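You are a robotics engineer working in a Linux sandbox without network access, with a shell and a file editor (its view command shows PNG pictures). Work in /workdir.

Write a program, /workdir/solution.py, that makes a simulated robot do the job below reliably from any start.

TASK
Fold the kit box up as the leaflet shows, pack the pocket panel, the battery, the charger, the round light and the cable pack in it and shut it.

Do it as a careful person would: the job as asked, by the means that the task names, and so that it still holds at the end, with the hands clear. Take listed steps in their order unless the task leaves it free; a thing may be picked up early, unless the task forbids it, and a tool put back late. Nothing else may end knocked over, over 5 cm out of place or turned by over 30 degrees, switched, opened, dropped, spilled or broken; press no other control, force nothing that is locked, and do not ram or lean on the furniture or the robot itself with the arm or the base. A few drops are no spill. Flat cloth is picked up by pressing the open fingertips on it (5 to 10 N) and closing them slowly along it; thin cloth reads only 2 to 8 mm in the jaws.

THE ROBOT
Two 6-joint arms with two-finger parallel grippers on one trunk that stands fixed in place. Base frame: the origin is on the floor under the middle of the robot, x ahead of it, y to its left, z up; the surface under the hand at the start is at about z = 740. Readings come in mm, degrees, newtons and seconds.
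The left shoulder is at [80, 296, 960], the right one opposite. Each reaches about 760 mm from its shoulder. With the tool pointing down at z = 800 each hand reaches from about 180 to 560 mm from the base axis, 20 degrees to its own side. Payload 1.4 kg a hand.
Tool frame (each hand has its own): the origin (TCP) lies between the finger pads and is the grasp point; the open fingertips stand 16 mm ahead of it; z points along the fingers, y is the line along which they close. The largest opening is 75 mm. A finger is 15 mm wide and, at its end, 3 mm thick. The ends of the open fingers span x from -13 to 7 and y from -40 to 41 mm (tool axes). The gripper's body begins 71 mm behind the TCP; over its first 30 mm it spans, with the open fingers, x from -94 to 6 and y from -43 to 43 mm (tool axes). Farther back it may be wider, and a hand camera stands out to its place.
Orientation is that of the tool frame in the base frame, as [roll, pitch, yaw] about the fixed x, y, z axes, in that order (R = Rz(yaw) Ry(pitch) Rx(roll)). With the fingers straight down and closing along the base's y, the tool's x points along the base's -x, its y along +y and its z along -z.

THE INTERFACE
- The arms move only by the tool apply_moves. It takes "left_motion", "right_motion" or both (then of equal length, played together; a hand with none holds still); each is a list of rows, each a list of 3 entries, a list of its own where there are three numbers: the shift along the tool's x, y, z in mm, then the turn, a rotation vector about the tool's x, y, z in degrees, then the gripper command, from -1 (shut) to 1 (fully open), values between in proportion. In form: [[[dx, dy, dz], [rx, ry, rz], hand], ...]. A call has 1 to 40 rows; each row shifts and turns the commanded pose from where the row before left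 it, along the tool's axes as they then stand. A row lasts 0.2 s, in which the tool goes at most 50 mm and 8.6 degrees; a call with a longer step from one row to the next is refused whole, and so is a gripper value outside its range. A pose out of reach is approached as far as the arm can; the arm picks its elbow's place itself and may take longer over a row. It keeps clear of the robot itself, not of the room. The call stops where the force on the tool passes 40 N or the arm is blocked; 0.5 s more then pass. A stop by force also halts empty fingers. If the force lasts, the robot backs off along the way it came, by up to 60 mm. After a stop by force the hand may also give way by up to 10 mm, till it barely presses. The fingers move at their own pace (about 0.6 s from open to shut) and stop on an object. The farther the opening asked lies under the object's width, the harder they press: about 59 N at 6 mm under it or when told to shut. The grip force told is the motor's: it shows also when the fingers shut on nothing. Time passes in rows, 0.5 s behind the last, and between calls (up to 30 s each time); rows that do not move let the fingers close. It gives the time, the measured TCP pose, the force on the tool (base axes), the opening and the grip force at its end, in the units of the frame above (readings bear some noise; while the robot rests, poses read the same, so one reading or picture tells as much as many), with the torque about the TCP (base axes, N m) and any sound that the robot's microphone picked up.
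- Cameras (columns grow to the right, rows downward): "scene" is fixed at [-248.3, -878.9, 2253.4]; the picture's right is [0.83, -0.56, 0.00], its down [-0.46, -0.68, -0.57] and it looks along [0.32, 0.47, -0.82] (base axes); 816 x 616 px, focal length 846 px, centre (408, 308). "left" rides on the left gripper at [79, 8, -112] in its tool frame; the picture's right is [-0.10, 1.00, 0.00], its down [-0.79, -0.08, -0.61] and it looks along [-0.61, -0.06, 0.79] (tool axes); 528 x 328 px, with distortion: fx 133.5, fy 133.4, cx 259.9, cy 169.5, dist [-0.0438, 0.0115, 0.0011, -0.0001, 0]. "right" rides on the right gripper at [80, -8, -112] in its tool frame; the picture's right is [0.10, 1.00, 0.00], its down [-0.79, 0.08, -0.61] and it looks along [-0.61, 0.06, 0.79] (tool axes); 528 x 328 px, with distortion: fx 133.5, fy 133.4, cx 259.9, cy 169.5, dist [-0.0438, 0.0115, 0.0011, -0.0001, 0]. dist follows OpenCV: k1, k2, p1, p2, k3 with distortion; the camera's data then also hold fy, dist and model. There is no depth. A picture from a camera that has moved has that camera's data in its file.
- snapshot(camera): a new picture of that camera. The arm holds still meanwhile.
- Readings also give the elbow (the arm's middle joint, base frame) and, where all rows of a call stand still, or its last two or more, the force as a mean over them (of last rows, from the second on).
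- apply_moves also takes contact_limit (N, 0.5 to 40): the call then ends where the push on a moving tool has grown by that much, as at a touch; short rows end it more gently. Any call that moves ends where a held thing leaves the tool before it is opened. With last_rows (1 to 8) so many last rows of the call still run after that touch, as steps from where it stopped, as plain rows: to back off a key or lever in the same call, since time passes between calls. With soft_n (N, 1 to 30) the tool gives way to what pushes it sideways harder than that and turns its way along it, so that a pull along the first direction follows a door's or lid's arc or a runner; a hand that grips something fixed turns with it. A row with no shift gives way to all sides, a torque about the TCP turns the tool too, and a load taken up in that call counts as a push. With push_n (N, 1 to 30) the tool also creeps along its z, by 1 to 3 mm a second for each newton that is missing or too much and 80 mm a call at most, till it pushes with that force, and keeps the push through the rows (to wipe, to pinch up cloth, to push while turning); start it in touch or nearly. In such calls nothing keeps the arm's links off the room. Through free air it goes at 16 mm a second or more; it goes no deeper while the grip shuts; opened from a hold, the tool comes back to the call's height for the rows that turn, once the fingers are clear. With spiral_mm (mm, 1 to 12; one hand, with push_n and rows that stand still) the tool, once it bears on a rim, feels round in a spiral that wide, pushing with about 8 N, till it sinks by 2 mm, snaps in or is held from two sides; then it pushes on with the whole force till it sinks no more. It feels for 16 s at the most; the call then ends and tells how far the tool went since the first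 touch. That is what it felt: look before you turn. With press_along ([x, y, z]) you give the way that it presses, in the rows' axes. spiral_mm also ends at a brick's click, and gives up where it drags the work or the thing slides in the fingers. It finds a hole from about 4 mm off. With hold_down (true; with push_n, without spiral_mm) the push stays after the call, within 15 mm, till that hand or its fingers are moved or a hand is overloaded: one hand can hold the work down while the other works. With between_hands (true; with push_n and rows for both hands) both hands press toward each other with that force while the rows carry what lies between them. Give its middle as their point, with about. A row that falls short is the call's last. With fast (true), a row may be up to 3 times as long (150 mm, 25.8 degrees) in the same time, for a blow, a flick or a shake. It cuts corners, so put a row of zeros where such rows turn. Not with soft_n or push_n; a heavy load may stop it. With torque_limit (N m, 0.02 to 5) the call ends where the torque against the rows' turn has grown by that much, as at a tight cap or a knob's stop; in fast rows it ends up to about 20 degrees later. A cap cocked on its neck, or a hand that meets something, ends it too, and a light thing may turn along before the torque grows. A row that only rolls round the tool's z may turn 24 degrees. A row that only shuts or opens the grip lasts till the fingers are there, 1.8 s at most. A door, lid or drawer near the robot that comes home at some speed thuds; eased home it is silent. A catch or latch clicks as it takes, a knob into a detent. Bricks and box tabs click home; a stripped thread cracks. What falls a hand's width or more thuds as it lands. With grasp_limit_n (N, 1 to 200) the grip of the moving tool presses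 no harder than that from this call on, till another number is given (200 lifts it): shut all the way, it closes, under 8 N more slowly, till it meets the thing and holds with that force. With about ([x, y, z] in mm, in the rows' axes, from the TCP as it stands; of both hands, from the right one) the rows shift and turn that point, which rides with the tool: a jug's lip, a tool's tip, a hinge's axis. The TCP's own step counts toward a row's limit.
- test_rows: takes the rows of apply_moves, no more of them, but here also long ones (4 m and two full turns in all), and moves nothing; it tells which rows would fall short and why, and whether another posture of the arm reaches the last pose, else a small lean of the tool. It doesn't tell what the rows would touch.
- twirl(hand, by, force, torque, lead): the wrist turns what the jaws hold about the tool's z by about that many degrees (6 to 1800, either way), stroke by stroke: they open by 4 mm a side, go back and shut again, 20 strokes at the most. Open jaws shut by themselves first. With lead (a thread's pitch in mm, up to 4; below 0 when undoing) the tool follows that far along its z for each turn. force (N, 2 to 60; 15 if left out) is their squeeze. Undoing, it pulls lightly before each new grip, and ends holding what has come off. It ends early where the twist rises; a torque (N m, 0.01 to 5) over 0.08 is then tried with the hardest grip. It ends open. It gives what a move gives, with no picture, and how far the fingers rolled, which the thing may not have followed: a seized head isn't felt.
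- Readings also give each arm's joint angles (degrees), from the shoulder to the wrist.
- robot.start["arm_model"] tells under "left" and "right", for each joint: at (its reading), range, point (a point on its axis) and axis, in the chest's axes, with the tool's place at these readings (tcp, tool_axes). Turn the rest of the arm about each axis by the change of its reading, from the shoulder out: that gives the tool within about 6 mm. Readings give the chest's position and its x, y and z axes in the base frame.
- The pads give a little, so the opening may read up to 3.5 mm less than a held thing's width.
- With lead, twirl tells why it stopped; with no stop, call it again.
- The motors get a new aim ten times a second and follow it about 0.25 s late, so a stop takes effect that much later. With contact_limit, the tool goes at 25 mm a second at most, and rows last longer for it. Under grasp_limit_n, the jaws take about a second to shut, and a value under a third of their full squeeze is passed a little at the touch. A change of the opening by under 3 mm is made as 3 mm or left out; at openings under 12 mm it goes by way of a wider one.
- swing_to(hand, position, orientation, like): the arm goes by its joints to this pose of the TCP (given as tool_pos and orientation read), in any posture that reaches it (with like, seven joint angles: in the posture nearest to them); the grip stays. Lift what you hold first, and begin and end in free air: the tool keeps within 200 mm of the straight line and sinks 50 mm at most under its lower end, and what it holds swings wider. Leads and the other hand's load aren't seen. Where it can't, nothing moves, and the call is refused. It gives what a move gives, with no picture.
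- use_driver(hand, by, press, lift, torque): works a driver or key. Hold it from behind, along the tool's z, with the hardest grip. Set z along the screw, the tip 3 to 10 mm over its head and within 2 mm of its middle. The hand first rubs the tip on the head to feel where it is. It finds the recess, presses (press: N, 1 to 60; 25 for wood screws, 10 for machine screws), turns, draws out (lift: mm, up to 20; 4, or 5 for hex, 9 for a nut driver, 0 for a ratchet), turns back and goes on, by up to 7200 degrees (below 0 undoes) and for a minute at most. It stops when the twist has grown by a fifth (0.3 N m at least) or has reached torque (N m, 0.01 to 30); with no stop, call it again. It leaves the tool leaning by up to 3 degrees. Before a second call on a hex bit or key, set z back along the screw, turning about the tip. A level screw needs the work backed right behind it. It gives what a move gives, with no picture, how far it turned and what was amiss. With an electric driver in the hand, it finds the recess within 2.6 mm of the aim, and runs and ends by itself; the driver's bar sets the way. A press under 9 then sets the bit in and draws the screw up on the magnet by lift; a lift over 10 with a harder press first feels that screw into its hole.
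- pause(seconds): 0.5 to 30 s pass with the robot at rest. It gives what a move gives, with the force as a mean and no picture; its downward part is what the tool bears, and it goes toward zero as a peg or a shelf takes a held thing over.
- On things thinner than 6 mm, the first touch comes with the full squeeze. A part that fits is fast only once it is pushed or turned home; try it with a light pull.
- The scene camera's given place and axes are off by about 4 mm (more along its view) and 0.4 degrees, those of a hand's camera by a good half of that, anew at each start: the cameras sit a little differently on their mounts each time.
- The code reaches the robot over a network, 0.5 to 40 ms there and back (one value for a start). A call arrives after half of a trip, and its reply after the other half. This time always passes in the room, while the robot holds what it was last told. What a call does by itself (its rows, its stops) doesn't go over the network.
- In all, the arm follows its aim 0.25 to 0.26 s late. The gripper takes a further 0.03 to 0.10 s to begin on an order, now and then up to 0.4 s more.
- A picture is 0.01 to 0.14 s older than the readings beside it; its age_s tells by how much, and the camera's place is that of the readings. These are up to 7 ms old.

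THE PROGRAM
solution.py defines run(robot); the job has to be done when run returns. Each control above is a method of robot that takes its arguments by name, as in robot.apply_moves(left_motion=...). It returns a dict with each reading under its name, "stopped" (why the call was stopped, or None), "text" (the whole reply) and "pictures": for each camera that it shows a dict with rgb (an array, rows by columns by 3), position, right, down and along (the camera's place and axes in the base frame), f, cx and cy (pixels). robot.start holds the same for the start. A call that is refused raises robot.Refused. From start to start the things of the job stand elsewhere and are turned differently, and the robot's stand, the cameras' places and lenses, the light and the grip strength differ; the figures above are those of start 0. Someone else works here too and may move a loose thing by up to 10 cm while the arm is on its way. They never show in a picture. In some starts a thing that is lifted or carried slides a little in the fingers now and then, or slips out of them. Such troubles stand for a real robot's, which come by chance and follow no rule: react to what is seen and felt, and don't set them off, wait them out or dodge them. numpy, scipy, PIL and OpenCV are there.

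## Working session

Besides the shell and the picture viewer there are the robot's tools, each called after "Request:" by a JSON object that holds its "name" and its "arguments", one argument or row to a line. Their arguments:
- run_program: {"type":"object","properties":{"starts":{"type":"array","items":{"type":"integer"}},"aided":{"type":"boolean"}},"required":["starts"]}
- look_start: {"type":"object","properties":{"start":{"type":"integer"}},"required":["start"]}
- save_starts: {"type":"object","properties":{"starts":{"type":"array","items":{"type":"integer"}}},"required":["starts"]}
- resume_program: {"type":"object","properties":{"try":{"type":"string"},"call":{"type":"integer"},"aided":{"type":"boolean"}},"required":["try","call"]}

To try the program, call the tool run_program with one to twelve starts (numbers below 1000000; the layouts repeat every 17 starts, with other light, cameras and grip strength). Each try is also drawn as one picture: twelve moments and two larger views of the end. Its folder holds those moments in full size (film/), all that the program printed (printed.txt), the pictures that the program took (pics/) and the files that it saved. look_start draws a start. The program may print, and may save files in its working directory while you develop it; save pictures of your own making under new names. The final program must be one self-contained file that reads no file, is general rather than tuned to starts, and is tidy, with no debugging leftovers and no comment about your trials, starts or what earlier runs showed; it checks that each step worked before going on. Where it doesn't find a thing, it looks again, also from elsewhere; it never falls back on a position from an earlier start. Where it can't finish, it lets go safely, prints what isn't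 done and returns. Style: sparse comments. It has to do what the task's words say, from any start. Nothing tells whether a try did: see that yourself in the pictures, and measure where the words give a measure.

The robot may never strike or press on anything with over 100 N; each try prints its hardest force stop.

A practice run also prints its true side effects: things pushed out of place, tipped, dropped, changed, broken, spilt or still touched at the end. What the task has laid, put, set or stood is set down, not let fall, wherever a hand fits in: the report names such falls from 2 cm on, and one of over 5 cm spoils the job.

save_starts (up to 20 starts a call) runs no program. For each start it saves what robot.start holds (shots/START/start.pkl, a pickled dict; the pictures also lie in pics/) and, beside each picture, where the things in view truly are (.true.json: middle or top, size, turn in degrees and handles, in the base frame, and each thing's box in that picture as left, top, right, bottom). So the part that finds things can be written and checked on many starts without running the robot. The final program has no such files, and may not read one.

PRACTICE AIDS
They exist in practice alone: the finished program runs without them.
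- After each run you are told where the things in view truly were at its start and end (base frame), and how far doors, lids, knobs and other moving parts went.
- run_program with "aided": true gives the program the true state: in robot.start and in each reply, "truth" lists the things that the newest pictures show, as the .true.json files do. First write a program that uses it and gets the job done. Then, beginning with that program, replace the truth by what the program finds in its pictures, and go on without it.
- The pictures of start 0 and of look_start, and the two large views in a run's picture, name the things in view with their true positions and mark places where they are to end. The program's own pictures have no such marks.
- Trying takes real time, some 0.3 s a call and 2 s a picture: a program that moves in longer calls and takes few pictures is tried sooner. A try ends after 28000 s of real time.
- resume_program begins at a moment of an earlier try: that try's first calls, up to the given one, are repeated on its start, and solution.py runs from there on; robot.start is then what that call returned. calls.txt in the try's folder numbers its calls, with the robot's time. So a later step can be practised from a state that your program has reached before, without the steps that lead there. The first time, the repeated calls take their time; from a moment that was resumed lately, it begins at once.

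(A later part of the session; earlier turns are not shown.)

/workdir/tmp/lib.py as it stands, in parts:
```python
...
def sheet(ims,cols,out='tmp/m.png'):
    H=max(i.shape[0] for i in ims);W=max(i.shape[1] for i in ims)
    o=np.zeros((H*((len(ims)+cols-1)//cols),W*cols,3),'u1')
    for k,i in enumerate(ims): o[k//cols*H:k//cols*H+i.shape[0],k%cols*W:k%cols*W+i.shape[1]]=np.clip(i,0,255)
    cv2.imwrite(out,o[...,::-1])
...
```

Request:
{"name": "run_program", "arguments": {
  "starts": [200,201,202,203,204,205,206,207,208,209]
}}

```text
start 200: the program ran to its end; ended at 916 s after 350 calls; force stops 0; side effects: none; picture: runs/087_start200/film.png
truly, at the start (base frame, mm): kit box middle [500.0, 67.0, 741.0], turned 172.0 degrees; pocket panel middle [602.0, -424.0, 748.0], turned 95.0 degrees; kit box inside top [500.0, 65.0, 743.0], turned 172.0 degrees; battery middle [470.0, -425.0, 749.0], turned -147.0 degrees; charger middle [350.0, 321.0, 749.0], turned -130.0 degrees; round light middle [443.0, 339.0, 749.0], turned 95.0 degrees; cable pack middle [547.0, 396.0, 749.0], turned -67.0 degrees; kit box right front ear middle [390.0, 201.0, 741.0], turned to -0.0 degrees (shut 90.0, open 0.0); kit box right side middle [373.0, 85.0, 741.0], turned to 0.0 degrees (shut 90.0, open 0.0); kit box lid flap middle [453.0, -270.0, 741.0], turned to 0.0 degrees (shut 90.0, open 0.0); kit box inner wall middle [525.0, 242.0, 741.0], turned to -0.0 degrees (shut 90.0, open 0.0); kit box wall top middle [521.0, 213.0, 741.0], turned to -0.0 degrees (shut 90.0, open 0.0); kit box front wall middle [517.0, 184.0, 741.0], turned to -0.0 degrees (shut 90.0, open 0.0); kit box right back ear middle [357.0, -32.0, 741.0], turned to 0.0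 degrees (shut 90.0, open 0.0); kit box right lid wing middle [351.0, -149.0, 741.0], turned to 0.0 degrees (shut 90.0, open 0.0); kit box lid middle [468.0, -162.0, 741.0], turned to 0.0 degrees (shut 90.0, open 0.0)
truly, at the end (base frame, mm): kit box middle [374.0, 10.0, 741.0], turned -163.0 degrees; kit box inside top [375.0, 9.0, 743.0], turned -163.0 degrees; kit box right back ear middle [331.0, -95.0, 768.0], turned to 89.5 degrees (shut 90.0, open 0.0); kit box wall top middle [349.0, 95.0, 795.0], turned to 89.4 degrees (shut 90.0, open 0.0); kit box front wall middle [348.0, 98.0, 768.0], turned to 89.5 degrees (shut 90.0, open 0.0); kit box inner wall middle [350.0, 91.0, 769.0], turned to 89.8 degrees (shut 90.0, open 0.0); kit box lid flap middle [351.0, 87.0, 771.0], turned to 86.9 degrees (shut 90.0, open 0.0); kit box back wall middle [401.0, -79.0, 768.0], turned to 87.6 degrees (shut 90.0, open 0.0); kit box right lid wing middle [282.0, -22.0, 773.0], turned to 89.1 degrees (shut 90.0, open 0.0); kit box right side middle [277.0, -19.0, 768.0], turned to 89.9 degrees (shut 90.0, open 0.0)
truly, parts that move: kit box right front ear turns from 90 (shut) to 0 (open) degrees: -0 at the start, -34 to 149.6 on the way, 89.6 at the end; kit box right side turns from 90 (shut) to 0 (open) degrees: 0 at the start, 0 to 148.3 on the way, 89.9 at the end; kit box lid flap turns from 90 (shut) to 0 (open) degrees: 0 at the start, -15.5 to 115 on the way, 86.9 at the end; kit box inner wall turns from 90 (shut) to 0 (open) degrees: -0 at the start, -0 to 109.5 on the way, 89.8 at the end; kit box wall top turns from 90 (shut) to 0 (open) degrees: -0 at the start, -0.3 to 97.9 on the way, 89.4 at the end; kit box front wall turns from 90 (shut) to 0 (open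) degrees: -0 at the start, -0.9 to 90.5 on the way, 89.5 at the end; kit box right back ear turns from 90 (shut) to 0 (open) degrees: 0 at the start, -34 to 159.8 on the way, 89.5 at the end; kit box right lid wing turns from 90 (shut) to 0 (open) degrees: 0 at the start, 0 to 156.2 on the way, 89.1 at the end
Trying again, as a hand was held up.
The box is folded, packed and shut.

start 201: the program ran to its end; ended at 915 s after 330 calls; force stops 0; side effects: none; picture: runs/087_start201/film.png
truly, at the start (base frame, mm): kit box middle [443.0, 36.0, 741.0], turned 146.0 degrees; pocket panel middle [530.0, -412.0, 748.0], turned 94.0 degrees; kit box inside top [442.0, 34.0, 743.0], turned 146.0 degrees; battery middle [319.0, -409.0, 749.0], turned -70.0 degrees; charger middle [325.0, 328.0, 749.0], turned -120.0 degrees; round light middle [556.0, 411.0, 749.0], turned -175.0 degrees; cable pack middle [603.0, 285.0, 749.0], turned 142.0 degrees; kit box lid middle [312.0, -155.0, 741.0], turned to 0.0 degrees (shut 90.0, open 0.0); kit box right lid wing middle [213.0, -91.0, 741.0], turned to 0.0 degrees (shut 90.0, open 0.0); kit box back wall middle [376.0, -62.0, 741.0], turned to -0.0 degrees (shut 90.0, open 0.0); kit box lid flap middle [251.0, -244.0, 741.0], turned to 0.0 degrees (shut 90.0, open 0.0); kit box left lid wing middle [408.0, -224.0, 741.0], turned to 0.0 degrees (shut 90.0, open 0.0); kit box right back ear middle [271.0, 11.0, 741.0], turned to 0.0 degrees (shut 90.0, open 0.0); kit box right side middle [337.0, 108.0, 741.0], turned to 0.0 degrees (shut 90.0, open 0.0); kit box left back ear middle [482.0, -133.0, 741.0], turned to 0.0 degrees (shut 90.0, open 0.0); kit box right front ear middle [404.0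, 205.0, 741.0], turned to -0.0 degrees (shut 90.0, open 0.0)
truly, at the end (base frame, mm): kit box inside top [352.0, 70.0, 743.0], turned -164.0 degrees; kit box wall top middle [328.0, 157.0, 795.0], turned to 89.0 degrees (shut 90.0, open 0.0); kit box front wall middle [327.0, 160.0, 768.0], turned to 89.5 degrees (shut 90.0, open 0.0); kit box inner wall middle [329.0, 153.0, 769.0], turned to 90.2 degrees (shut 90.0, open 0.0); kit box lid flap middle [330.0, 149.0, 772.0], turned to 87.3 degrees (shut 90.0, open 0.0); kit box lid middle [354.0, 65.0, 794.0], turned to 92.4 degrees (shut 90.0, open 0.0); kit box left side middle [450.0, 99.0, 768.0], turned to 89.3 degrees (shut 90.0, open 0.0); kit box right lid wing middle [260.0, 42.0, 774.0], turned to 92.0 degrees (shut 90.0, open 0.0); kit box right side middle [254.0, 44.0, 768.0], turned to 89.7 degrees (shut 90.0, open 0.0); kit box right back ear middle [306.0, -33.0, 768.0], turned to 89.5 degrees (shut 90.0, open 0.0); kit box back wall middle [377.0, -18.0, 768.0], turned to 87.6 degrees (shut 90.0, open 0.0)
truly, parts that move: kit box lid turns from 90 (shut) to 0 (open) degrees: 0 at the start, -0.2 to 92.4 on the way, 92.4 at the end; kit box right lid wing turns from 90 (shut) to 0 (open) degrees: 0 at the start, 0 to 155.7 on the way, 92 at the end; kit box back wall turns from 90 (shut) to 0 (open) degrees: -0 at the start, -0.6 to 90.6 on the way, 87.6 at the end; kit box lid flap turns from 90 (shut) to 0 (open) degrees: 0 at the start, -17.9 to 115.1 on the way, 87.3 at the end; kit box left lid wing turns from 90 (shut) to 0 (open) degrees: 0 at the start, 0 to 155.6 on the way, 91.8 at the end; kit box right back ear turns from 90 (shut) to 0 (open) degrees: 0 at the start, -29.3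 to 159.3 on the way, 89.5 at the end; kit box right side turns from 90 (shut) to 0 (open) degrees: 0 at the start, 0 to 147.3 on the way, 89.7 at the end; kit box left back ear turns from 90 (shut) to 0 (open) degrees: 0 at the start, -29.5 to 159.9 on the way, 89.5 at the end
The box is folded, packed and shut.

start 202: the program ran to its end; ended at 1013 s after 370 calls; force stops 0; side effects: none; picture: runs/087_start202/film.png
truly, at the start (base frame, mm): kit box middle [354.0, 116.0, 741.0], turned -160.0 degrees; pocket panel middle [488.0, -418.0, 748.0], turned -6.0 degrees; kit box inside top [354.0, 114.0, 743.0], turned -160.0 degrees; battery middle [263.0, -311.0, 749.0], turned -91.0 degrees; charger middle [535.0, 372.0, 749.0], turned 143.0 degrees; round light middle [242.0, 524.0, 749.0], turned -114.0 degrees; cable pack middle [245.0, 368.0, 749.0], turned -149.0 degrees; kit box right back ear middle [274.0, -38.0, 741.0], turned to 0.0 degrees (shut 90.0, open 0.0); kit box right lid wing middle [324.0, -145.0, 741.0], turned to 0.0 degrees (shut 90.0, open 0.0); kit box right side middle [233.0, 72.0, 741.0], turned to 0.0 degrees (shut 90.0, open 0.0); kit box back wall middle [394.0, 5.0, 741.0], turned to -0.0 degrees (shut 90.0, open 0.0); kit box lid middle [433.0, -101.0, 741.0], turned to 0.0 degrees (shut 90.0, open 0.0); kit box inner wall middle [293.0, 283.0, 741.0], turned to -0.0 degrees (shut 90.0, open 0.0); kit box wall top middle [303.0, 255.0, 741.0], turned to -0.0 degrees (shut 90.0, open 0.0); kit box front wall middle [313.0, 227.0, 741.0], turned to -0.0 degrees (shut 90.0, open 0.0); kit box left front ear middle [434.0, 270.0, 741.0], turned to -0.0 degrees (shut 90.0, open 0.0)
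truly, at the end (base frame, mm): kit box inside top [351.0, 9.0, 743.0], turned -164.0 degrees; kit box wall top middle [326.0, 96.0, 795.0], turned to 87.6 degrees (shut 90.0, open 0.0); kit box front wall middle [325.0, 99.0, 768.0], turned to 89.5 degrees (shut 90.0, open 0.0); kit box right back ear middle [306.0, -94.0, 768.0], turned to 90.0 degrees (shut 90.0, open 0.0); kit box inner wall middle [327.0, 92.0, 769.0], turned to 91.6 degrees (shut 90.0, open 0.0); kit box lid flap middle [329.0, 88.0, 772.0], turned to 87.6 degrees (shut 90.0, open 0.0); kit box back wall middle [376.0, -79.0, 768.0], turned to 87.8 degrees (shut 90.0, open 0.0); kit box right lid wing middle [259.0, -19.0, 774.0], turned to 92.4 degrees (shut 90.0, open 0.0); kit box left side middle [449.0, 39.0, 768.0], turned to 89.3 degrees (shut 90.0, open 0.0); kit box lid middle [353.0, 4.0, 795.0], turned to 92.1 degrees (shut 90.0, open 0.0); kit box right side middle [253.0, -18.0, 768.0], turned to 89.8 degrees (shut 90.0, open 0.0)
truly, parts that move: kit box right back ear turns from 90 (shut) to 0 (open) degrees: 0 at the start, -42.6 to 160.2 on the way, 90 at the end; kit box right lid wing turns from 90 (shut) to 0 (open) degrees: 0 at the start, 0 to 155.8 on the way, 92.4 at the end; kit box right side turns from 90 (shut) to 0 (open) degrees: 0 at the start, 0 to 150.4 on the way, 89.8 at the end; kit box back wall turns from 90 (shut) to 0 (open) degrees: -0 at the start, -0.5 to 90.6 on the way, 87.8 at the end; kit box lid turns from 90 (shut) to 0 (open) degrees: 0 at the start, -0.2 to 92.1 on the way, 92.1 at the end; kit box inner wall turns from 90 (shut) to 0 (open) degrees: -0 at the start, -0 to 107.8 on the way, 91.6 at the end; kit box wall top turns from 90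 (shut) to 0 (open) degrees: -0 at the start, -0 to 97.9 on the way, 87.6 at the end; kit box front wall turns from 90 (shut) to 0 (open) degrees: -0 at the start, -1.1 to 90.5 on the way, 89.5 at the end
Trying again, as the finger slipped over the edge.
The box is folded, packed and shut.

start 203: the program ran to its end; ended at 942 s after 328 calls; force stops 0; side effects: none; picture: runs/087_start203/film.png
truly, at the start (base frame, mm): kit box middle [407.0, -53.0, 741.0], turned -178.0 degrees; pocket panel middle [635.0, -477.0, 748.0], turned 166.0 degrees; kit box inside top [407.0, -55.0, 743.0], turned -178.0 degrees; battery middle [439.0, -459.0, 749.0], turned 153.0 degrees; charger middle [588.0, 388.0, 749.0], turned 44.0 degrees; round light middle [572.0, 290.0, 749.0], turned -117.0 degrees; cable pack middle [468.0, 235.0, 749.0], turned 63.0 degrees; kit box inner wall middle [402.0, 124.0, 741.0], turned to -0.0 degrees (shut 90.0, open 0.0); kit box wall top middle [403.0, 95.0, 741.0], turned to -0.0 degrees (shut 90.0, open 0.0); kit box front wall middle [404.0, 65.0, 741.0], turned to -0.0 degrees (shut 90.0, open 0.0); kit box right front ear middle [276.0, 60.0, 741.0], turned to -0.0 degrees (shut 90.0, open 0.0); kit box left front ear middle [532.0, 68.0, 741.0], turned to -0.0 degrees (shut 90.0, open 0.0); kit box right side middle [279.0, -57.0, 741.0], turned to 0.0 degrees (shut 90.0, open 0.0); kit box right lid wing middle [297.0, -291.0, 741.0], turned to 0.0 degrees (shut 90.0, open 0.0); kit box lid flap middle [418.0, -393.0, 741.0], turned to 0.0 degrees (shut 90.0, open 0.0); kit box left side middle [535.0, -49.0, 741.0], turned to 0.0 degrees (shut 90.0, open 0.0)
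truly, at the end (base frame, mm): kit box inside top [382.0, 11.0, 743.0], turned -165.0 degrees; kit box wall top middle [358.0, 98.0, 795.0], turned to 85.7 degrees (shut 90.0, open 0.0); kit box front wall middle [357.0, 101.0, 768.0], turned to 89.5 degrees (shut 90.0, open 0.0); kit box right back ear middle [335.0, -92.0, 768.0], turned to 89.5 degrees (shut 90.0, open 0.0); kit box inner wall middle [359.0, 94.0, 769.0], turned to 93.5 degrees (shut 90.0, open 0.0); kit box lid flap middle [361.0, 90.0, 770.0], turned to 86.6 degrees (shut 90.0, open 0.0); kit box back wall middle [406.0, -77.0, 768.0], turned to 87.7 degrees (shut 90.0, open 0.0); kit box right lid wing middle [289.0, -17.0, 772.0], turned to 90.8 degrees (shut 90.0, open 0.0); kit box right side middle [284.0, -14.0, 768.0], turned to 89.6 degrees (shut 90.0, open 0.0); kit box lid middle [384.0, 6.0, 793.0], turned to 93.2 degrees (shut 90.0, open 0.0)
truly, parts that move: kit box inner wall turns from 90 (shut) to 0 (open) degrees: -0 at the start, -0 to 110 on the way, 93.5 at the end; kit box wall top turns from 90 (shut) to 0 (open) degrees: -0 at the start, -0.3 to 97.7 on the way, 85.7 at the end; kit box front wall turns from 90 (shut) to 0 (open) degrees: -0 at the start, -0.1 to 90.5 on the way, 89.5 at the end; kit box right front ear turns from 90 (shut) to 0 (open) degrees: -0 at the start, -12.2 to 149.3 on the way, 89.6 at the end; kit box left front ear turns from 90 (shut) to 0 (open) degrees: -0 at the start, -13.9 to 149.5 on the way, 89.6 at the end; kit box right side turns from 90 (shut) to 0 (open) degrees: 0 at the start, 0 to 146.4 on the way, 89.6 at the end; kit box right lid wing turns from 90 (shut) to 0 (open) degrees: 0 at the start, 0 to 154.1 on the way, 90.8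 at the end; kit box lid flap turns from 90 (shut) to 0 (open) degrees: 0 at the start, -17.3 to 114.6 on the way, 86.6 at the end
The box is folded, packed and shut.

start 204: the program did not end by itself; ended at 711 s after 256 calls; force stops 1, the hardest at 40 N; side effects: none; picture: runs/087_start204/film.png
truly, at the start (base frame, mm): kit box middle [368.0, 102.0, 741.0], turned 153.0 degrees; pocket panel middle [482.0, -249.0, 748.0], turned -173.0 degrees; kit box inside top [367.0, 101.0, 743.0], turned 153.0 degrees; battery middle [308.0, -423.0, 749.0], turned 58.0 degrees; charger middle [416.0, 481.0, 749.0], turned -90.0 degrees; round light middle [271.0, 492.0, 749.0], turned -163.0 degrees; cable pack middle [471.0, 375.0, 749.0], turned 19.0 degrees; kit box right front ear middle [308.0, 265.0, 741.0], turned to -0.0 degrees (shut 90.0, open 0.0); kit box inner wall middle [450.0, 260.0, 741.0], turned to -0.0 degrees (shut 90.0, open 0.0); kit box wall top middle [436.0, 234.0, 741.0], turned to -0.0 degrees (shut 90.0, open 0.0); kit box front wall middle [422.0, 207.0, 741.0], turned to -0.0 degrees (shut 90.0, open 0.0); kit box right side middle [254.0, 161.0, 741.0], turned to 0.0 degrees (shut 90.0, open 0.0); kit box left lid wing middle [365.0, -161.0, 741.0], turned to 0.0 degrees (shut 90.0, open 0.0); kit box left front ear middle [536.0, 148.0, 741.0], turned to -0.0 degrees (shut 90.0, open 0.0); kit box lid flap middle [212.0, -200.0, 741.0], turned to 0.0 degrees (shut 90.0, open 0.0); kit box right back ear middle [200.0, 56.0, 741.0], turned to 0.0 degrees (shut 90.0, open 0.0)
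truly, at the end (base frame, mm): kit box middle [461.0, 208.0, 741.0], turned 156.0 degrees; pocket panel middle [482.0, -249.0, 748.0], turned -173.0 degrees; kit box inside top [460.0, 207.0, 743.0], turned 156.0 degrees; battery middle [308.0, -423.0, 749.0], turned 58.0 degrees; charger middle [416.0, 481.0, 749.0], turned -90.0 degrees; round light middle [271.0, 492.0, 749.0], turned -163.0 degrees; cable pack middle [471.0, 375.0, 749.0], turned 19.0 degrees; kit box wall top middle [496.0, 289.0, 795.0], turned to 89.9 degrees (shut 90.0, open 0.0); kit box inner wall middle [495.0, 286.0, 768.0], turned to 89.3 degrees (shut 90.0, open 0.0); kit box right lid wing middle [297.0, 73.0, 847.0], turned to 92.7 degrees (shut 90.0, open 0.0); kit box lid flap middle [348.0, -51.0, 900.0], turned to -2.7 degrees (shut 90.0, open 0.0); kit box front wall middle [498.0, 292.0, 768.0], turned to 89.5 degrees (shut 90.0, open 0.0); kit box left side middle [554.0, 167.0, 768.0], turned to 89.7 degrees (shut 90.0, open 0.0); kit box right side middle [368.0, 249.0, 768.0], turned to 89.8 degrees (shut 90.0, open 0.0); kit box left back ear middle [493.0, 101.0, 768.0], turned to 94.5 degrees (shut 90.0, open 0.0); kit box right front ear middle [430.0, 318.0, 768.0], turned to 89.6 degrees (shut 90.0, open 0.0)
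truly, parts that move: kit box right front ear turns from 90 (shut) to 0 (open) degrees: -0 at the start, -44.5 to 149.2 on the way, 89.6 at the end; kit box inner wall turns from 90 (shut) to 0 (open) degrees: -0 at the start, -0 to 109.7 on the way, 89.3 at the end; kit box wall top turns from 90 (shut) to 0 (open) degrees: -0 at the start, -0.3 to 98 on the way, 89.9 at the end; kit box front wall turns from 90 (shut) to 0 (open) degrees: -0 at the start, -0 to 90.5 on the way, 89.5 at the end; kit box right side turns from 90 (shut) to 0 (open) degrees: 0 at the start, 0 to 150.9 on the way, 89.8 at the end; kit box left lid wing turns from 90 (shut) to 0 (open) degrees: 0 at the start, 0 to 155.5 on the way, 92.3 at the end; kit box left front ear turns from 90 (shut) to 0 (open) degrees: -0 at the start, -12.8 to 149.9 on the way, 89.6 at the end; kit box lid flap turns from 90 (shut) to 0 (open) degrees: 0 at the start, -15.7 to 38.3 on the way, -2.7 at the end
Trying again, as a hand was held up.
Trying again, as the finger slipped over the edge.

start 205: the program ran to its end; ended at 1357 s after 517 calls; force stops 0; side effects: none; picture: runs/087_start205/film.png
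truly, at the start (base frame, mm): kit box middle [459.0, 45.0, 741.0], turned 162.0 degrees; pocket panel middle [685.0, -296.0, 748.0], turned -27.0 degrees; kit box inside top [459.0, 43.0, 743.0], turned 162.0 degrees; battery middle [478.0, -503.0, 749.0], turned 75.0 degrees; charger middle [672.0, 298.0, 749.0], turned 32.0 degrees; round light middle [517.0, 392.0, 749.0], turned 165.0 degrees; cable pack middle [565.0, 468.0, 749.0], turned 86.0 degrees; kit box right front ear middle [375.0, 197.0, 741.0], turned to -0.0 degrees (shut 90.0, open 0.0); kit box right side middle [338.0, 85.0, 741.0], turned to 0.0 degrees (shut 90.0, open 0.0); kit box lid flap middle [352.0, -278.0, 741.0], turned to 0.0 degrees (shut 90.0, open 0.0); kit box right back ear middle [301.0, -26.0, 741.0], turned to 0.0 degrees (shut 90.0, open 0.0); kit box front wall middle [497.0, 157.0, 741.0], turned to -0.0 degrees (shut 90.0, open 0.0); kit box wall top middle [506.0, 186.0, 741.0], turned to -0.0 degrees (shut 90.0, open 0.0); kit box inner wall middle [515.0, 213.0, 741.0], turned to -0.0 degrees (shut 90.0, open 0.0); kit box lid middle [386.0, -175.0, 741.0], turned to -0.0 degrees (shut 90.0, open 0.0); kit box right lid wing middle [274.0, -141.0, 741.0], turned to 0.0 degrees (shut 90.0, open 0.0)
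truly, at the end (base frame, mm): kit box middle [350.0, 17.0, 741.0], turned -158.0 degrees; pocket panel middle [388.0, -2.0, 751.0], turned 114.0 degrees; kit box inside top [351.0, 15.0, 743.0], turned -158.0 degrees; battery middle [301.0, -27.0, 752.0], turned -153.0 degrees; charger middle [390.0, 71.0, 752.0], turned 21.0 degrees; round light middle [281.0, 35.0, 752.0], turned -158.0 degrees; cable pack middle [338.0, 51.0, 752.0], turned 22.0 degrees; kit box right lid wing middle [290.0, -97.0, 864.0], turned to 88.3 degrees (shut 90.0, open 0.0); kit box wall top middle [317.0, 99.0, 795.0], turned to 84.7 degrees (shut 90.0, open 0.0); kit box front wall middle [316.0, 102.0, 768.0], turned to 89.5 degrees (shut 90.0, open 0.0); kit box lid middle [389.0, -80.0, 866.0], turned to 54.4 degrees (shut 90.0, open 0.0); kit box inner wall middle [319.0, 95.0, 769.0], turned to 94.5 degrees (shut 90.0, open 0.0); kit box right back ear middle [316.0, -92.0, 768.0], turned to 89.2 degrees (shut 90.0, open 0.0); kit box lid flap middle [376.0, -50.0, 968.0], turned to 18.5 degrees (shut 90.0, open 0.0); kit box back wall middle [390.0, -84.0, 762.0], turned to 49.8 degrees (shut 90.0, open 0.0); kit box left side middle [444.0, 54.0, 768.0], turned to 90.0 degrees (shut 90.0, open 0.0)
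truly, parts that move: kit box right front ear turns from 90 (shut) to 0 (open) degrees: -0 at the start, -33 to 149.6 on the way, 89.6 at the end; kit box right side turns from 90 (shut) to 0 (open) degrees: 0 at the start, 0 to 148 on the way, 90.2 at the end; kit box lid flap turns from 90 (shut) to 0 (open) degrees: 0 at the start, -15.3 to 115.1 on the way, 18.5 at the end; kit box right back ear turns from 90 (shut) to 0 (open) degrees: 0 at the start, -32.9 to 159.6 on the way, 89.2 at the end; kit box front wall turns from 90 (shut) to 0 (open) degrees: -0 at the start, -0 to 90.5 on the way, 89.5 at the end; kit box wall top turns from 90 (shut) to 0 (open) degrees: -0 at the start, -0 to 98 on the way, 84.7 at the end; kit box inner wall turns from 90 (shut) to 0 (open) degrees: -0 at the start, -0 to 110.4 on the way, 94.5 at the end; kit box lid turns from 90 (shut) to 0 (open) degrees: -0 at the start, -0 to 91.6 on the way, 54.4 at the end
Trying again, as the finger slipped over the edge.
Stopped, as a step keeps failing. Not done: shutting the lid.

start 206: the program ran to its end; ended at 1192 s after 441 calls; force stops 0; side effects: none; picture: runs/087_start206/film.png
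truly, at the start (base frame, mm): kit box middle [449.0, 128.0, 741.0], turned -172.0 degrees; pocket panel middle [702.0, -287.0, 748.0], turned 114.0 degrees; kit box inside top [449.0, 126.0, 743.0], turned -172.0 degrees; battery middle [467.0, -313.0, 749.0], turned 8.0 degrees; charger middle [600.0, 473.0, 749.0], turned 151.0 degrees; round light middle [467.0, 512.0, 749.0], turned 149.0 degrees; cable pack middle [373.0, 399.0, 749.0], turned -176.0 degrees; kit box right back ear middle [337.0, -6.0, 741.0], turned to 0.0 degrees (shut 90.0, open 0.0); kit box right lid wing middle [363.0, -121.0, 741.0], turned to 0.0 degrees (shut 90.0, open 0.0); kit box right side middle [322.0, 111.0, 741.0], turned to 0.0 degrees (shut 90.0, open 0.0); kit box right front ear middle [306.0, 227.0, 741.0], turned to -0.0 degrees (shut 90.0, open 0.0); kit box back wall middle [464.0, 11.0, 741.0], turned to -0.0 degrees (shut 90.0, open 0.0); kit box front wall middle [433.0, 245.0, 741.0], turned to -0.0 degrees (shut 90.0, open 0.0); kit box wall top middle [429.0, 275.0, 741.0], turned to -0.0 degrees (shut 90.0, open 0.0); kit box inner wall middle [425.0, 304.0, 741.0], turned to -0.0 degrees (shut 90.0, open 0.0); kit box lid middle [480.0, -101.0, 741.0], turned to 0.0 degrees (shut 90.0, open 0.0)
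truly, at the end (base frame, mm): kit box middle [398.0, 51.0, 741.0], turned -164.0 degrees; kit box inside top [398.0, 49.0, 743.0], turned -164.0 degrees; kit box wall top middle [373.0, 136.0, 795.0], turned to 84.5 degrees (shut 90.0, open 0.0); kit box front wall middle [372.0, 139.0, 768.0], turned to 89.5 degrees (shut 90.0, open 0.0); kit box inner wall middle [374.0, 132.0, 769.0], turned to 94.7 degrees (shut 90.0, open 0.0); kit box lid flap middle [375.0, 128.0, 773.0], turned to 87.4 degrees (shut 90.0, open 0.0); kit box right back ear middle [353.0, -54.0, 768.0], turned to 89.5 degrees (shut 90.0, open 0.0); kit box lid middle [400.0, 44.0, 795.0], turned to 92.3 degrees (shut 90.0, open 0.0); kit box left lid wing middle [491.0, 75.0, 774.0], turned to 91.7 degrees (shut 90.0, open 0.0); kit box left side middle [495.0, 80.0, 768.0], turned to 89.3 degrees (shut 90.0, open 0.0); kit box right lid wing middle [306.0, 21.0, 774.0], turned to 92.5 degrees (shut 90.0, open 0.0); kit box right side middle [300.0, 22.0, 768.0], turned to 89.6 degrees (shut 90.0, open 0.0); kit box back wall middle [424.0, -38.0, 768.0], turned to 87.6 degrees (shut 90.0, open 0.0)
truly, parts that move: kit box right back ear turns from 90 (shut) to 0 (open) degrees: 0 at the start, -27.9 to 160 on the way, 89.5 at the end; kit box right lid wing turns from 90 (shut) to 0 (open) degrees: 0 at the start, 0 to 156.3 on the way, 92.5 at the end; kit box right side turns from 90 (shut) to 0 (open) degrees: 0 at the start, 0 to 146.6 on the way, 89.6 at the end; kit box right front ear turns from 90 (shut) to 0 (open) degrees: -0 at the start, -12.7 to 149.4 on the way, 89.6 at the end; kit box back wall turns from 90 (shut) to 0 (open) degrees: -0 at the start, -1 to 90.6 on the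 way, 87.6 at the end; kit box front wall turns from 90 (shut) to 0 (open) degrees: -0 at the start, -0.5 to 90.7 on the way, 89.5 at the end; kit box wall top turns from 90 (shut) to 0 (open) degrees: -0 at the start, -0.3 to 98.1 on the way, 84.5 at the end; kit box inner wall turns from 90 (shut) to 0 (open) degrees: -0 at the start, -0 to 110.1 on the way, 94.7 at the end
Trying again, as the hands find no room.
Trying again, as the hands find no room.
Trying again, as the pocket panel is not under the fingers.
The box is folded, packed and shut.

start 207: the program ran to its end; ended at 995 s after 340 calls; force stops 0; side effects: none; picture: runs/087_start207/film.png
truly, at the start (base frame, mm): kit box middle [418.0, 99.0, 741.0], turned 176.0 degrees; pocket panel middle [614.0, -240.0, 748.0], turned 37.0 degrees; kit box inside top [418.0, 97.0, 743.0], turned 176.0 degrees; battery middle [360.0, -354.0, 749.0], turned -117.0 degrees; charger middle [642.0, 182.0, 749.0], turned -112.0 degrees; round light middle [500.0, 467.0, 749.0], turned 55.0 degrees; cable pack middle [312.0, 369.0, 749.0], turned -174.0 degrees; kit box right front ear middle [298.0, 225.0, 741.0], turned to -0.0 degrees (shut 90.0, open 0.0); kit box right side middle [290.0, 107.0, 741.0], turned to 0.0 degrees (shut 90.0, open 0.0); kit box front wall middle [426.0, 217.0, 741.0], turned to -0.0 degrees (shut 90.0, open 0.0); kit box wall top middle [428.0, 247.0, 741.0], turned to -0.0 degrees (shut 90.0, open 0.0); kit box inner wall middle [430.0, 276.0, 741.0], turned to -0.0 degrees (shut 90.0, open 0.0); kit box lid flap middle [395.0, -240.0, 741.0], turned to 0.0 degrees (shut 90.0, open 0.0); kit box right back ear middle [282.0, -10.0, 741.0], turned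 to 0.0 degrees (shut 90.0, open 0.0); kit box back wall middle [410.0, -19.0, 741.0], turned to -0.0 degrees (shut 90.0, open 0.0); kit box left front ear middle [554.0, 207.0, 741.0], turned to -0.0 degrees (shut 90.0, open 0.0)
truly, at the end (base frame, mm): kit box middle [381.0, -34.0, 741.0], turned -172.0 degrees; kit box inside top [381.0, -36.0, 743.0], turned -172.0 degrees; kit box right back ear middle [321.0, -132.0, 768.0], turned to 89.7 degrees (shut 90.0, open 0.0); kit box back wall middle [393.0, -126.0, 768.0], turned to 87.6 degrees (shut 90.0, open 0.0); kit box wall top middle [369.0, 54.0, 795.0], turned to 87.5 degrees (shut 90.0, open 0.0); kit box front wall middle [368.0, 57.0, 768.0], turned to 89.5 degrees (shut 90.0, open 0.0); kit box inner wall middle [369.0, 50.0, 769.0], turned to 91.8 degrees (shut 90.0, open 0.0); kit box lid flap middle [370.0, 45.0, 772.0], turned to 87.3 degrees (shut 90.0, open 0.0); kit box right lid wing middle [286.0, -51.0, 774.0], turned to 92.0 degrees (shut 90.0, open 0.0); kit box right side middle [280.0, -48.0, 768.0], turned to 89.9 degrees (shut 90.0, open 0.0); kit box lid middle [382.0, -41.0, 794.0], turned to 92.4 degrees (shut 90.0, open 0.0)
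truly, parts that move: kit box right front ear turns from 90 (shut) to 0 (open) degrees: -0 at the start, -26.9 to 149.5 on the way, 89.6 at the end; kit box right side turns from 90 (shut) to 0 (open) degrees: 0 at the start, 0 to 146 on the way, 89.9 at the end; kit box front wall turns from 90 (shut) to 0 (open) degrees: -0 at the start, -0 to 90.5 on the way, 89.5 at the end; kit box wall top turns from 90 (shut) to 0 (open) degrees: -0 at the start, -0 to 97.9 on the way, 87.5 at the end; kit box inner wall turns from 90 (shut) to 0 (open) degrees: -0 at the start, -0 to 110 on the way, 91.8 at the end; kit box lid flap turns from 90 (shut) to 0 (open) degrees: 0 at the start, -17.3 to 114.8 on the way, 87.3 at the end; kit box right back ear turns from 90 (shut) to 0 (open) degrees: 0 at the start, -26.9 to 160 on the way, 89.7 at the end; kit box back wall turns from 90 (shut) to 0 (open) degrees: -0 at the start, -0.8 to 90.6 on the way, 87.6 at the end
The box is folded, packed and shut.

start 208: the program ran to its end; ended at 961 s after 364 calls; force stops 0; side effects: none; picture: runs/087_start208/film.png
truly, at the start (base frame, mm): kit box middle [428.0, -20.0, 741.0], turned -172.0 degrees; pocket panel middle [430.0, -478.0, 748.0], turned -140.0 degrees; kit box inside top [428.0, -22.0, 743.0], turned -172.0 degrees; battery middle [280.0, -438.0, 749.0], turned -90.0 degrees; charger middle [295.0, 359.0, 749.0], turned -55.0 degrees; round light middle [485.0, 368.0, 749.0], turned 6.0 degrees; cable pack middle [512.0, 265.0, 749.0], turned 176.0 degrees; kit box right front ear middle [284.0, 77.0, 741.0], turned to -0.0 degrees (shut 90.0, open 0.0); kit box wall top middle [406.0, 127.0, 741.0], turned to -0.0 degrees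 (shut 90.0, open 0.0); kit box inner wall middle [402.0, 156.0, 741.0], turned to -0.0 degrees (shut 90.0, open 0.0); kit box front wall middle [410.0, 97.0, 741.0], turned to -0.0 degrees (shut 90.0, open 0.0); kit box right side middle [301.0, -39.0, 741.0], turned to 0.0 degrees (shut 90.0, open 0.0); kit box right lid wing middle [346.0, -269.0, 741.0], turned to 0.0 degrees (shut 90.0, open 0.0); kit box left front ear middle [537.0, 115.0, 741.0], turned to -0.0 degrees (shut 90.0, open 0.0); kit box lid flap middle [478.0, -356.0, 741.0], turned to 0.0 degrees (shut 90.0, open 0.0); kit box left side middle [555.0, -1.0, 741.0], turned to 0.0 degrees (shut 90.0, open 0.0)
truly, at the end (base frame, mm): kit box inside top [415.0, 33.0, 743.0], turned -172.0 degrees; kit box wall top middle [402.0, 122.0, 795.0], turned to 89.5 degrees (shut 90.0, open 0.0); kit box front wall middle [401.0, 126.0, 768.0], turned to 89.5 degrees (shut 90.0, open 0.0); kit box inner wall middle [402.0, 118.0, 768.0], turned to 89.7 degrees (shut 90.0, open 0.0); kit box lid flap middle [403.0, 114.0, 772.0], turned to 87.2 degrees (shut 90.0, open 0.0); kit box right back ear middle [356.0, -63.0, 768.0], turned to 89.5 degrees (shut 90.0, open 0.0); kit box back wall middle [428.0, -57.0, 768.0], turned to 87.6 degrees (shut 90.0, open 0.0); kit box lid middle [416.0, 28.0, 794.0], turned to 92.6 degrees (shut 90.0, open 0.0); kit box right side middle [314.0, 20.0, 768.0], turned to 89.9 degrees (shut 90.0, open 0.0); kit box right lid wing middle [320.0, 17.0, 773.0], turned to 92.2 degrees (shut 90.0, open 0.0)
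truly, parts that move: kit box right front ear turns from 90 (shut) to 0 (open) degrees: -0 at the start, -27.9 to 149.6 on the way, 89.6 at the end; kit box wall top turns from 90 (shut) to 0 (open) degrees: -0 at the start, -0.3 to 98.1 on the way, 89.5 at the end; kit box inner wall turns from 90 (shut) to 0 (open) degrees: -0 at the start, -0 to 110.1 on the way, 89.7 at the end; kit box front wall turns from 90 (shut) to 0 (open) degrees: -0 at the start, -0.4 to 90.5 on the way, 89.5 at the end; kit box right side turns from 90 (shut) to 0 (open) degrees: 0 at the start, 0 to 147 on the way, 89.9 at the end; kit box right lid wing turns from 90 (shut) to 0 (open) degrees: 0 at the start, 0 to 155.7 on the way, 92.2 at the end; kit box left front ear turns from 90 (shut) to 0 (open) degrees: -0 at the start, -34.1 to 149.8 on the way, 89.6 at the end; kit box lid flap turns from 90 (shut) to 0 (open) degrees: 0 at the start, -17.4 to 114.7 on the way, 87.2 at the end
Trying again, as a finger came down on the pocket panel.
The box is folded, packed and shut.

start 209: the program ran to its end; ended at 1026 s after 357 calls; force stops 0; side effects: none; picture: runs/087_start209/film.png
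truly, at the start (base frame, mm): kit box middle [312.0, -6.0, 741.0], turned -177.0 degrees; pocket panel middle [521.0, -407.0, 748.0], turned -94.0 degrees; kit box inside top [312.0, -8.0, 743.0], turned -177.0 degrees; battery middle [522.0, -518.0, 749.0], turned -165.0 degrees; charger middle [213.0, 313.0, 749.0], turned -4.0 degrees; round light middle [395.0, 323.0, 749.0], turned -27.0 degrees; cable pack middle [290.0, 366.0, 749.0], turned -3.0 degrees; kit box wall top middle [305.0, 142.0, 741.0], turned to -0.0 degrees (shut 90.0, open 0.0); kit box front wall middle [306.0, 112.0, 741.0], turned to -0.0 degrees (shut 90.0, open 0.0); kit box inner wall middle [303.0, 171.0, 741.0], turned to -0.0 degrees (shut 90.0, open 0.0); kit box back wall middle [318.0, -124.0, 741.0], turned to -0.0 degrees (shut 90.0, open 0.0); kit box lid middle [323.0, -237.0, 741.0], turned to 0.0 degrees (shut 90.0, open 0.0); kit box left back ear middle [445.0, -118.0, 741.0], turned to 0.0 degrees (shut 90.0, open 0.0); kit box left lid wing middle [441.0, -235.0, 741.0], turned to 0.0 degrees (shut 90.0, open 0.0); kit box left front ear middle [434.0, 117.0, 741.0], turned to -0.0 degrees (shut 90.0, open 0.0); kit box right front ear middle [178.0, 105.0, 741.0], turned to -0.0 degrees (shut 90.0, open 0.0)
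truly, at the end (base frame, mm): kit box middle [348.0, 7.0, 741.0], turned -179.0 degrees; kit box inside top [348.0, 5.0, 743.0], turned -179.0 degrees; kit box wall top middle [347.0, 95.0, 795.0], turned to 87.4 degrees (shut 90.0, open 0.0); kit box front wall middle [347.0, 99.0, 768.0], turned to 89.5 degrees (shut 90.0, open 0.0); kit box inner wall middle [347.0, 92.0, 769.0], turned to 91.8 degrees (shut 90.0, open 0.0); kit box lid flap middle [347.0, 87.0, 770.0], turned to 86.9 degrees (shut 90.0, open 0.0); kit box back wall middle [349.0, -86.0, 768.0], turned to 87.7 degrees (shut 90.0, open 0.0); leaflet middle [588.0, -87.0, 873.0], turned -91.0 degrees; kit box lid middle [348.0, 0.0, 794.0], turned to 92.9 degrees (shut 90.0, open 0.0)
truly, parts that move: kit box wall top turns from 90 (shut) to 0 (open) degrees: -0 at the start, -0 to 98 on the way, 87.4 at the end; kit box front wall turns from 90 (shut) to 0 (open) degrees: -0 at the start, -4.9 to 90.5 on the way, 89.5 at the end; kit box inner wall turns from 90 (shut) to 0 (open) degrees: -0 at the start, -0 to 110.2 on the way, 91.8 at the end; kit box back wall turns from 90 (shut) to 0 (open) degrees: -0 at the start, -0.5 to 90.6 on the way, 87.7 at the end; kit box lid turns from 90 (shut) to 0 (open) degrees: 0 at the start, 0 to 92.9 on the way, 92.9 at the end; kit box left back ear turns from 90 (shut) to 0 (open) degrees: 0 at the start, -26.6 to 158.4 on the way, 93.6 at the end; kit box left lid wing turns from 90 (shut) to 0 (open) degrees: 0 at the start, 0 to 156.4 on the way, 92.9 at the end; kit box left front ear turns from 90 (shut) to 0 (open) degrees: -0 at the start, -26.7 to 149.4 on the way, 89.6 at the end
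Trying again, as the finger slipped over the edge.
The box is folded, packed and shut.
```

```bash
cd /workdir; ls runs/087_start204; cat runs/087_start204/printed.txt; tail -12 runs/087_start204/calls.txt | cut -c1-220; echo; ls runs/087_start205 runs/087_start205/pics | tail -40; free -g; nproc
```

```text
calls.txt
film
film.png
pics
printed.txt
solution.py
Trying again, as a hand was held up.
Trying again, as the finger slipped over the edge.
245 677.2 s snapshot
246 686.5 s apply_moves
247 686.5 s snapshot
248 686.6 s snapshot
249 689.6 s apply_moves
250 691.1 s apply_moves
251 696.7 s apply_moves
252 705.2 s pause
253 709.0 s apply_moves
254 711.0 s apply_moves
255 711.0 s snapshot
256 711.0 s snapshot

515_right.json
515_right.png
516_scene.json
516_scene.png
518_left.json
518_left.png
519_right.json
519_right.png
525_left.json
525_left.png
526_right.json
526_right.png
533_left.json
533_left.png
534_right.json
534_right.png
536_left.json
536_left.png
537_right.json
537_right.png
538_scene.json
538_scene.png
540_left.json
540_left.png
541_right.json
541_right.png
547_left.json
547_left.png
548_right.json
548_right.png
555_left.json
555_left.png
556_right.json
556_right.png
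558_left.json
558_left.png
559_right.json
559_right.png
560_scene.json
560_scene.png
               total        used        free      shared  buff/cache   available
Mem:               3           0           3           0           0           3
Swap:              0           0           0
2
```

View /workdir/runs/087_start204/film.png

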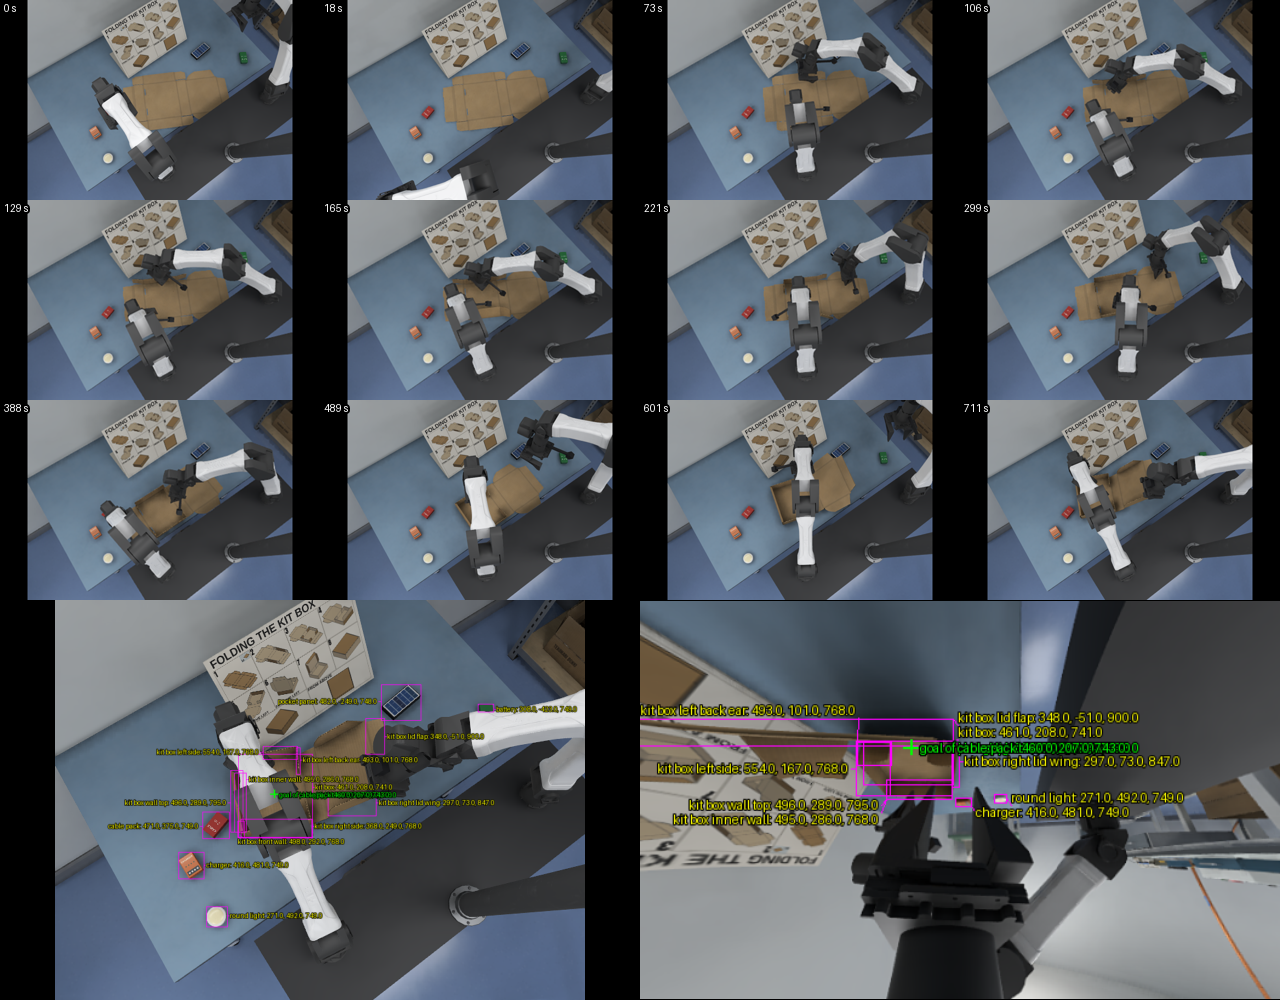

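View /workdir/runs/087_start205/film.png

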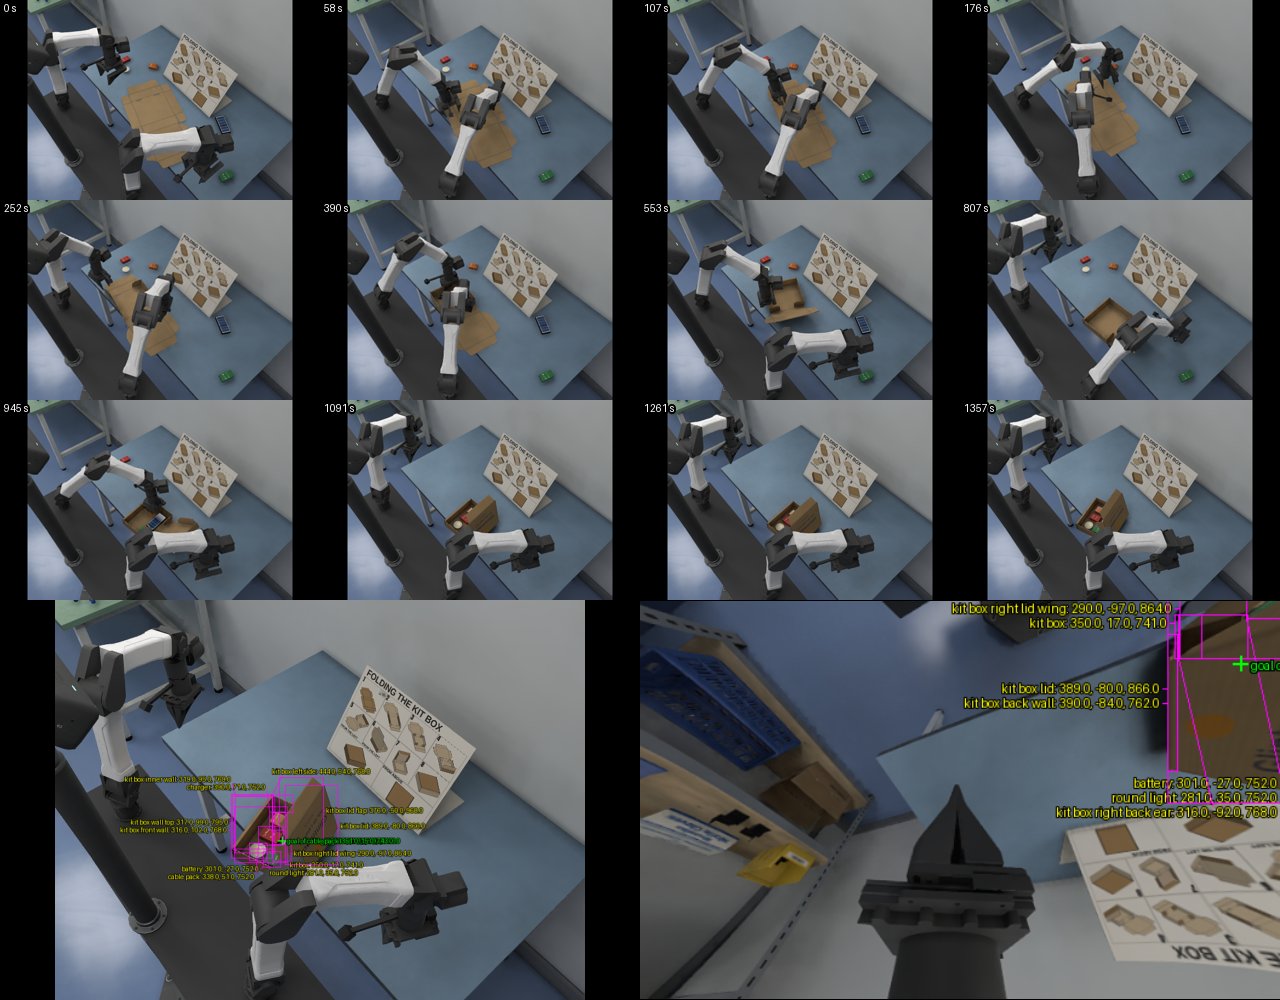

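```bash
cd /workdir; awk '$2>1010 && $2<1150' runs/087_start205/calls.txt | awk '{printf "%s:%s:%s ", $1,$2,substr($4,1,4)} END {print ""}'; ls runs/087_start205/pics/*.png | tail -78 | xargs -n1 basename | tr '\n' ' '; echo; ls runs/087_start205/film; cat runs/087_start205/pics/560_scene.json
```

```text
343:1011.5:appl 344:1017.0:appl 345:1019.5:appl 346:1021.6:appl 347:1022.5:appl 348:1022.6:snap 349:1022.6:snap 350:1025.5:appl 351:1029.7:appl 352:1031.2:appl 353:1034.3:appl 354:1035.7:appl 355:1036.8:appl 356:1036.8:snap 357:1036.8:snap 358:1046.0:appl 359:1046.0:snap 360:1046.1:snap 361:1046.1:snap 362:1054.0:appl 363:1054.0:snap 364:1054.1:snap 365:1057.4:appl 366:1061.7:appl 367:1064.3:appl 368:1066.4:appl 369:1067.3:appl 370:1067.3:snap 371:1067.4:snap 372:1070.8:appl 373:1074.6:appl 374:1076.1:appl 375:1079.2:appl 376:1080.5:appl 377:1081.7:appl 378:1081.7:snap 379:1081.7:snap 380:1091.4:appl 381:1091.4:snap 382:1091.5:snap 383:1091.5:snap 384:1098.8:appl 385:1098.8:snap 386:1098.8:snap 387:1101.6:appl 388:1105.9:appl 389:1108.6:appl 390:1110.7:appl 391:1111.6:appl 392:1111.6:snap 393:1111.7:snap 394:1114.8:appl 395:1118.5:appl 396:1120.0:appl 397:1123.2:appl 398:1124.5:appl 399:1125.7:appl 400:1125.7:snap 401:1125.7:snap 402:1134.1:appl 403:1134.1:snap 404:1134.1:snap 405:1134.1:snap 406:1141.9:appl 407:1141.9:snap 408:1142.0:snap 409:1145.2:appl 410:1149.5:appl 
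370_left.png 372_left.png 376_left.png 377_right.png 378_left.png 384_left.png 386_left.png 387_right.png 393_left.png 394_right.png 401_left.png 402_right.png 404_left.png 405_right.png 406_scene.png 408_left.png 409_right.png 415_left.png 416_right.png 423_left.png 424_right.png 426_left.png 427_right.png 428_scene.png 430_left.png 431_right.png 437_left.png 438_right.png 445_left.png 446_right.png 448_left.png 449_right.png 450_scene.png 452_left.png 453_right.png 459_left.png 460_right.png 467_left.png 468_right.png 470_left.png 471_right.png 472_scene.png 474_left.png 475_right.png 481_left.png 482_right.png 489_left.png 490_right.png 492_left.png 493_right.png 494_scene.png 496_left.png 497_right.png 503_left.png 504_right.png 511_left.png 512_right.png 514_left.png 515_right.png 516_scene.png 518_left.png 519_right.png 525_left.png 526_right.png 533_left.png 534_right.png 536_left.png 537_right.png 538_scene.png 540_left.png 541_right.png 547_left.png 548_right.png 555_left.png 556_right.png 558_left.png 559_right.png 560_scene.png 
00_0s.png
01_58s.png
02_107s.png
03_176s.png
04_252s.png
05_390s.png
06_553s.png
07_807s.png
08_945s.png
09_1091s.png
10_1261s.png
11_1357s.png
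{"position": [-54.7, -635.9, 1980.2], "right": [0.7668, -0.6418, 0.0], "down": [-0.519, -0.6201, -0.5883], "along": [0.3776, 0.4511, -0.8087], "f": 791.5, "cx": 408.0, "cy": 308.0, "age_s": 0.084}
```

```bash
cd /workdir; python3 - <<'EOF'
exec(open('tmp/lib.py').read())
d='runs/087_start205/pics/'
L=lambda n: cv2.imread(d+n+'.png')[...,::-1]
sc=lambda n: cv2.resize(L(n)[260:506,220:616],(528,328))
sheet([L('386_left'),L('393_left'),L('394_right'),L('401_left'),L('402_right'),sc('406_scene'),L('415_left'),L('423_left'),sc('428_scene')],3)
EOF
```

```text
(no output)
```

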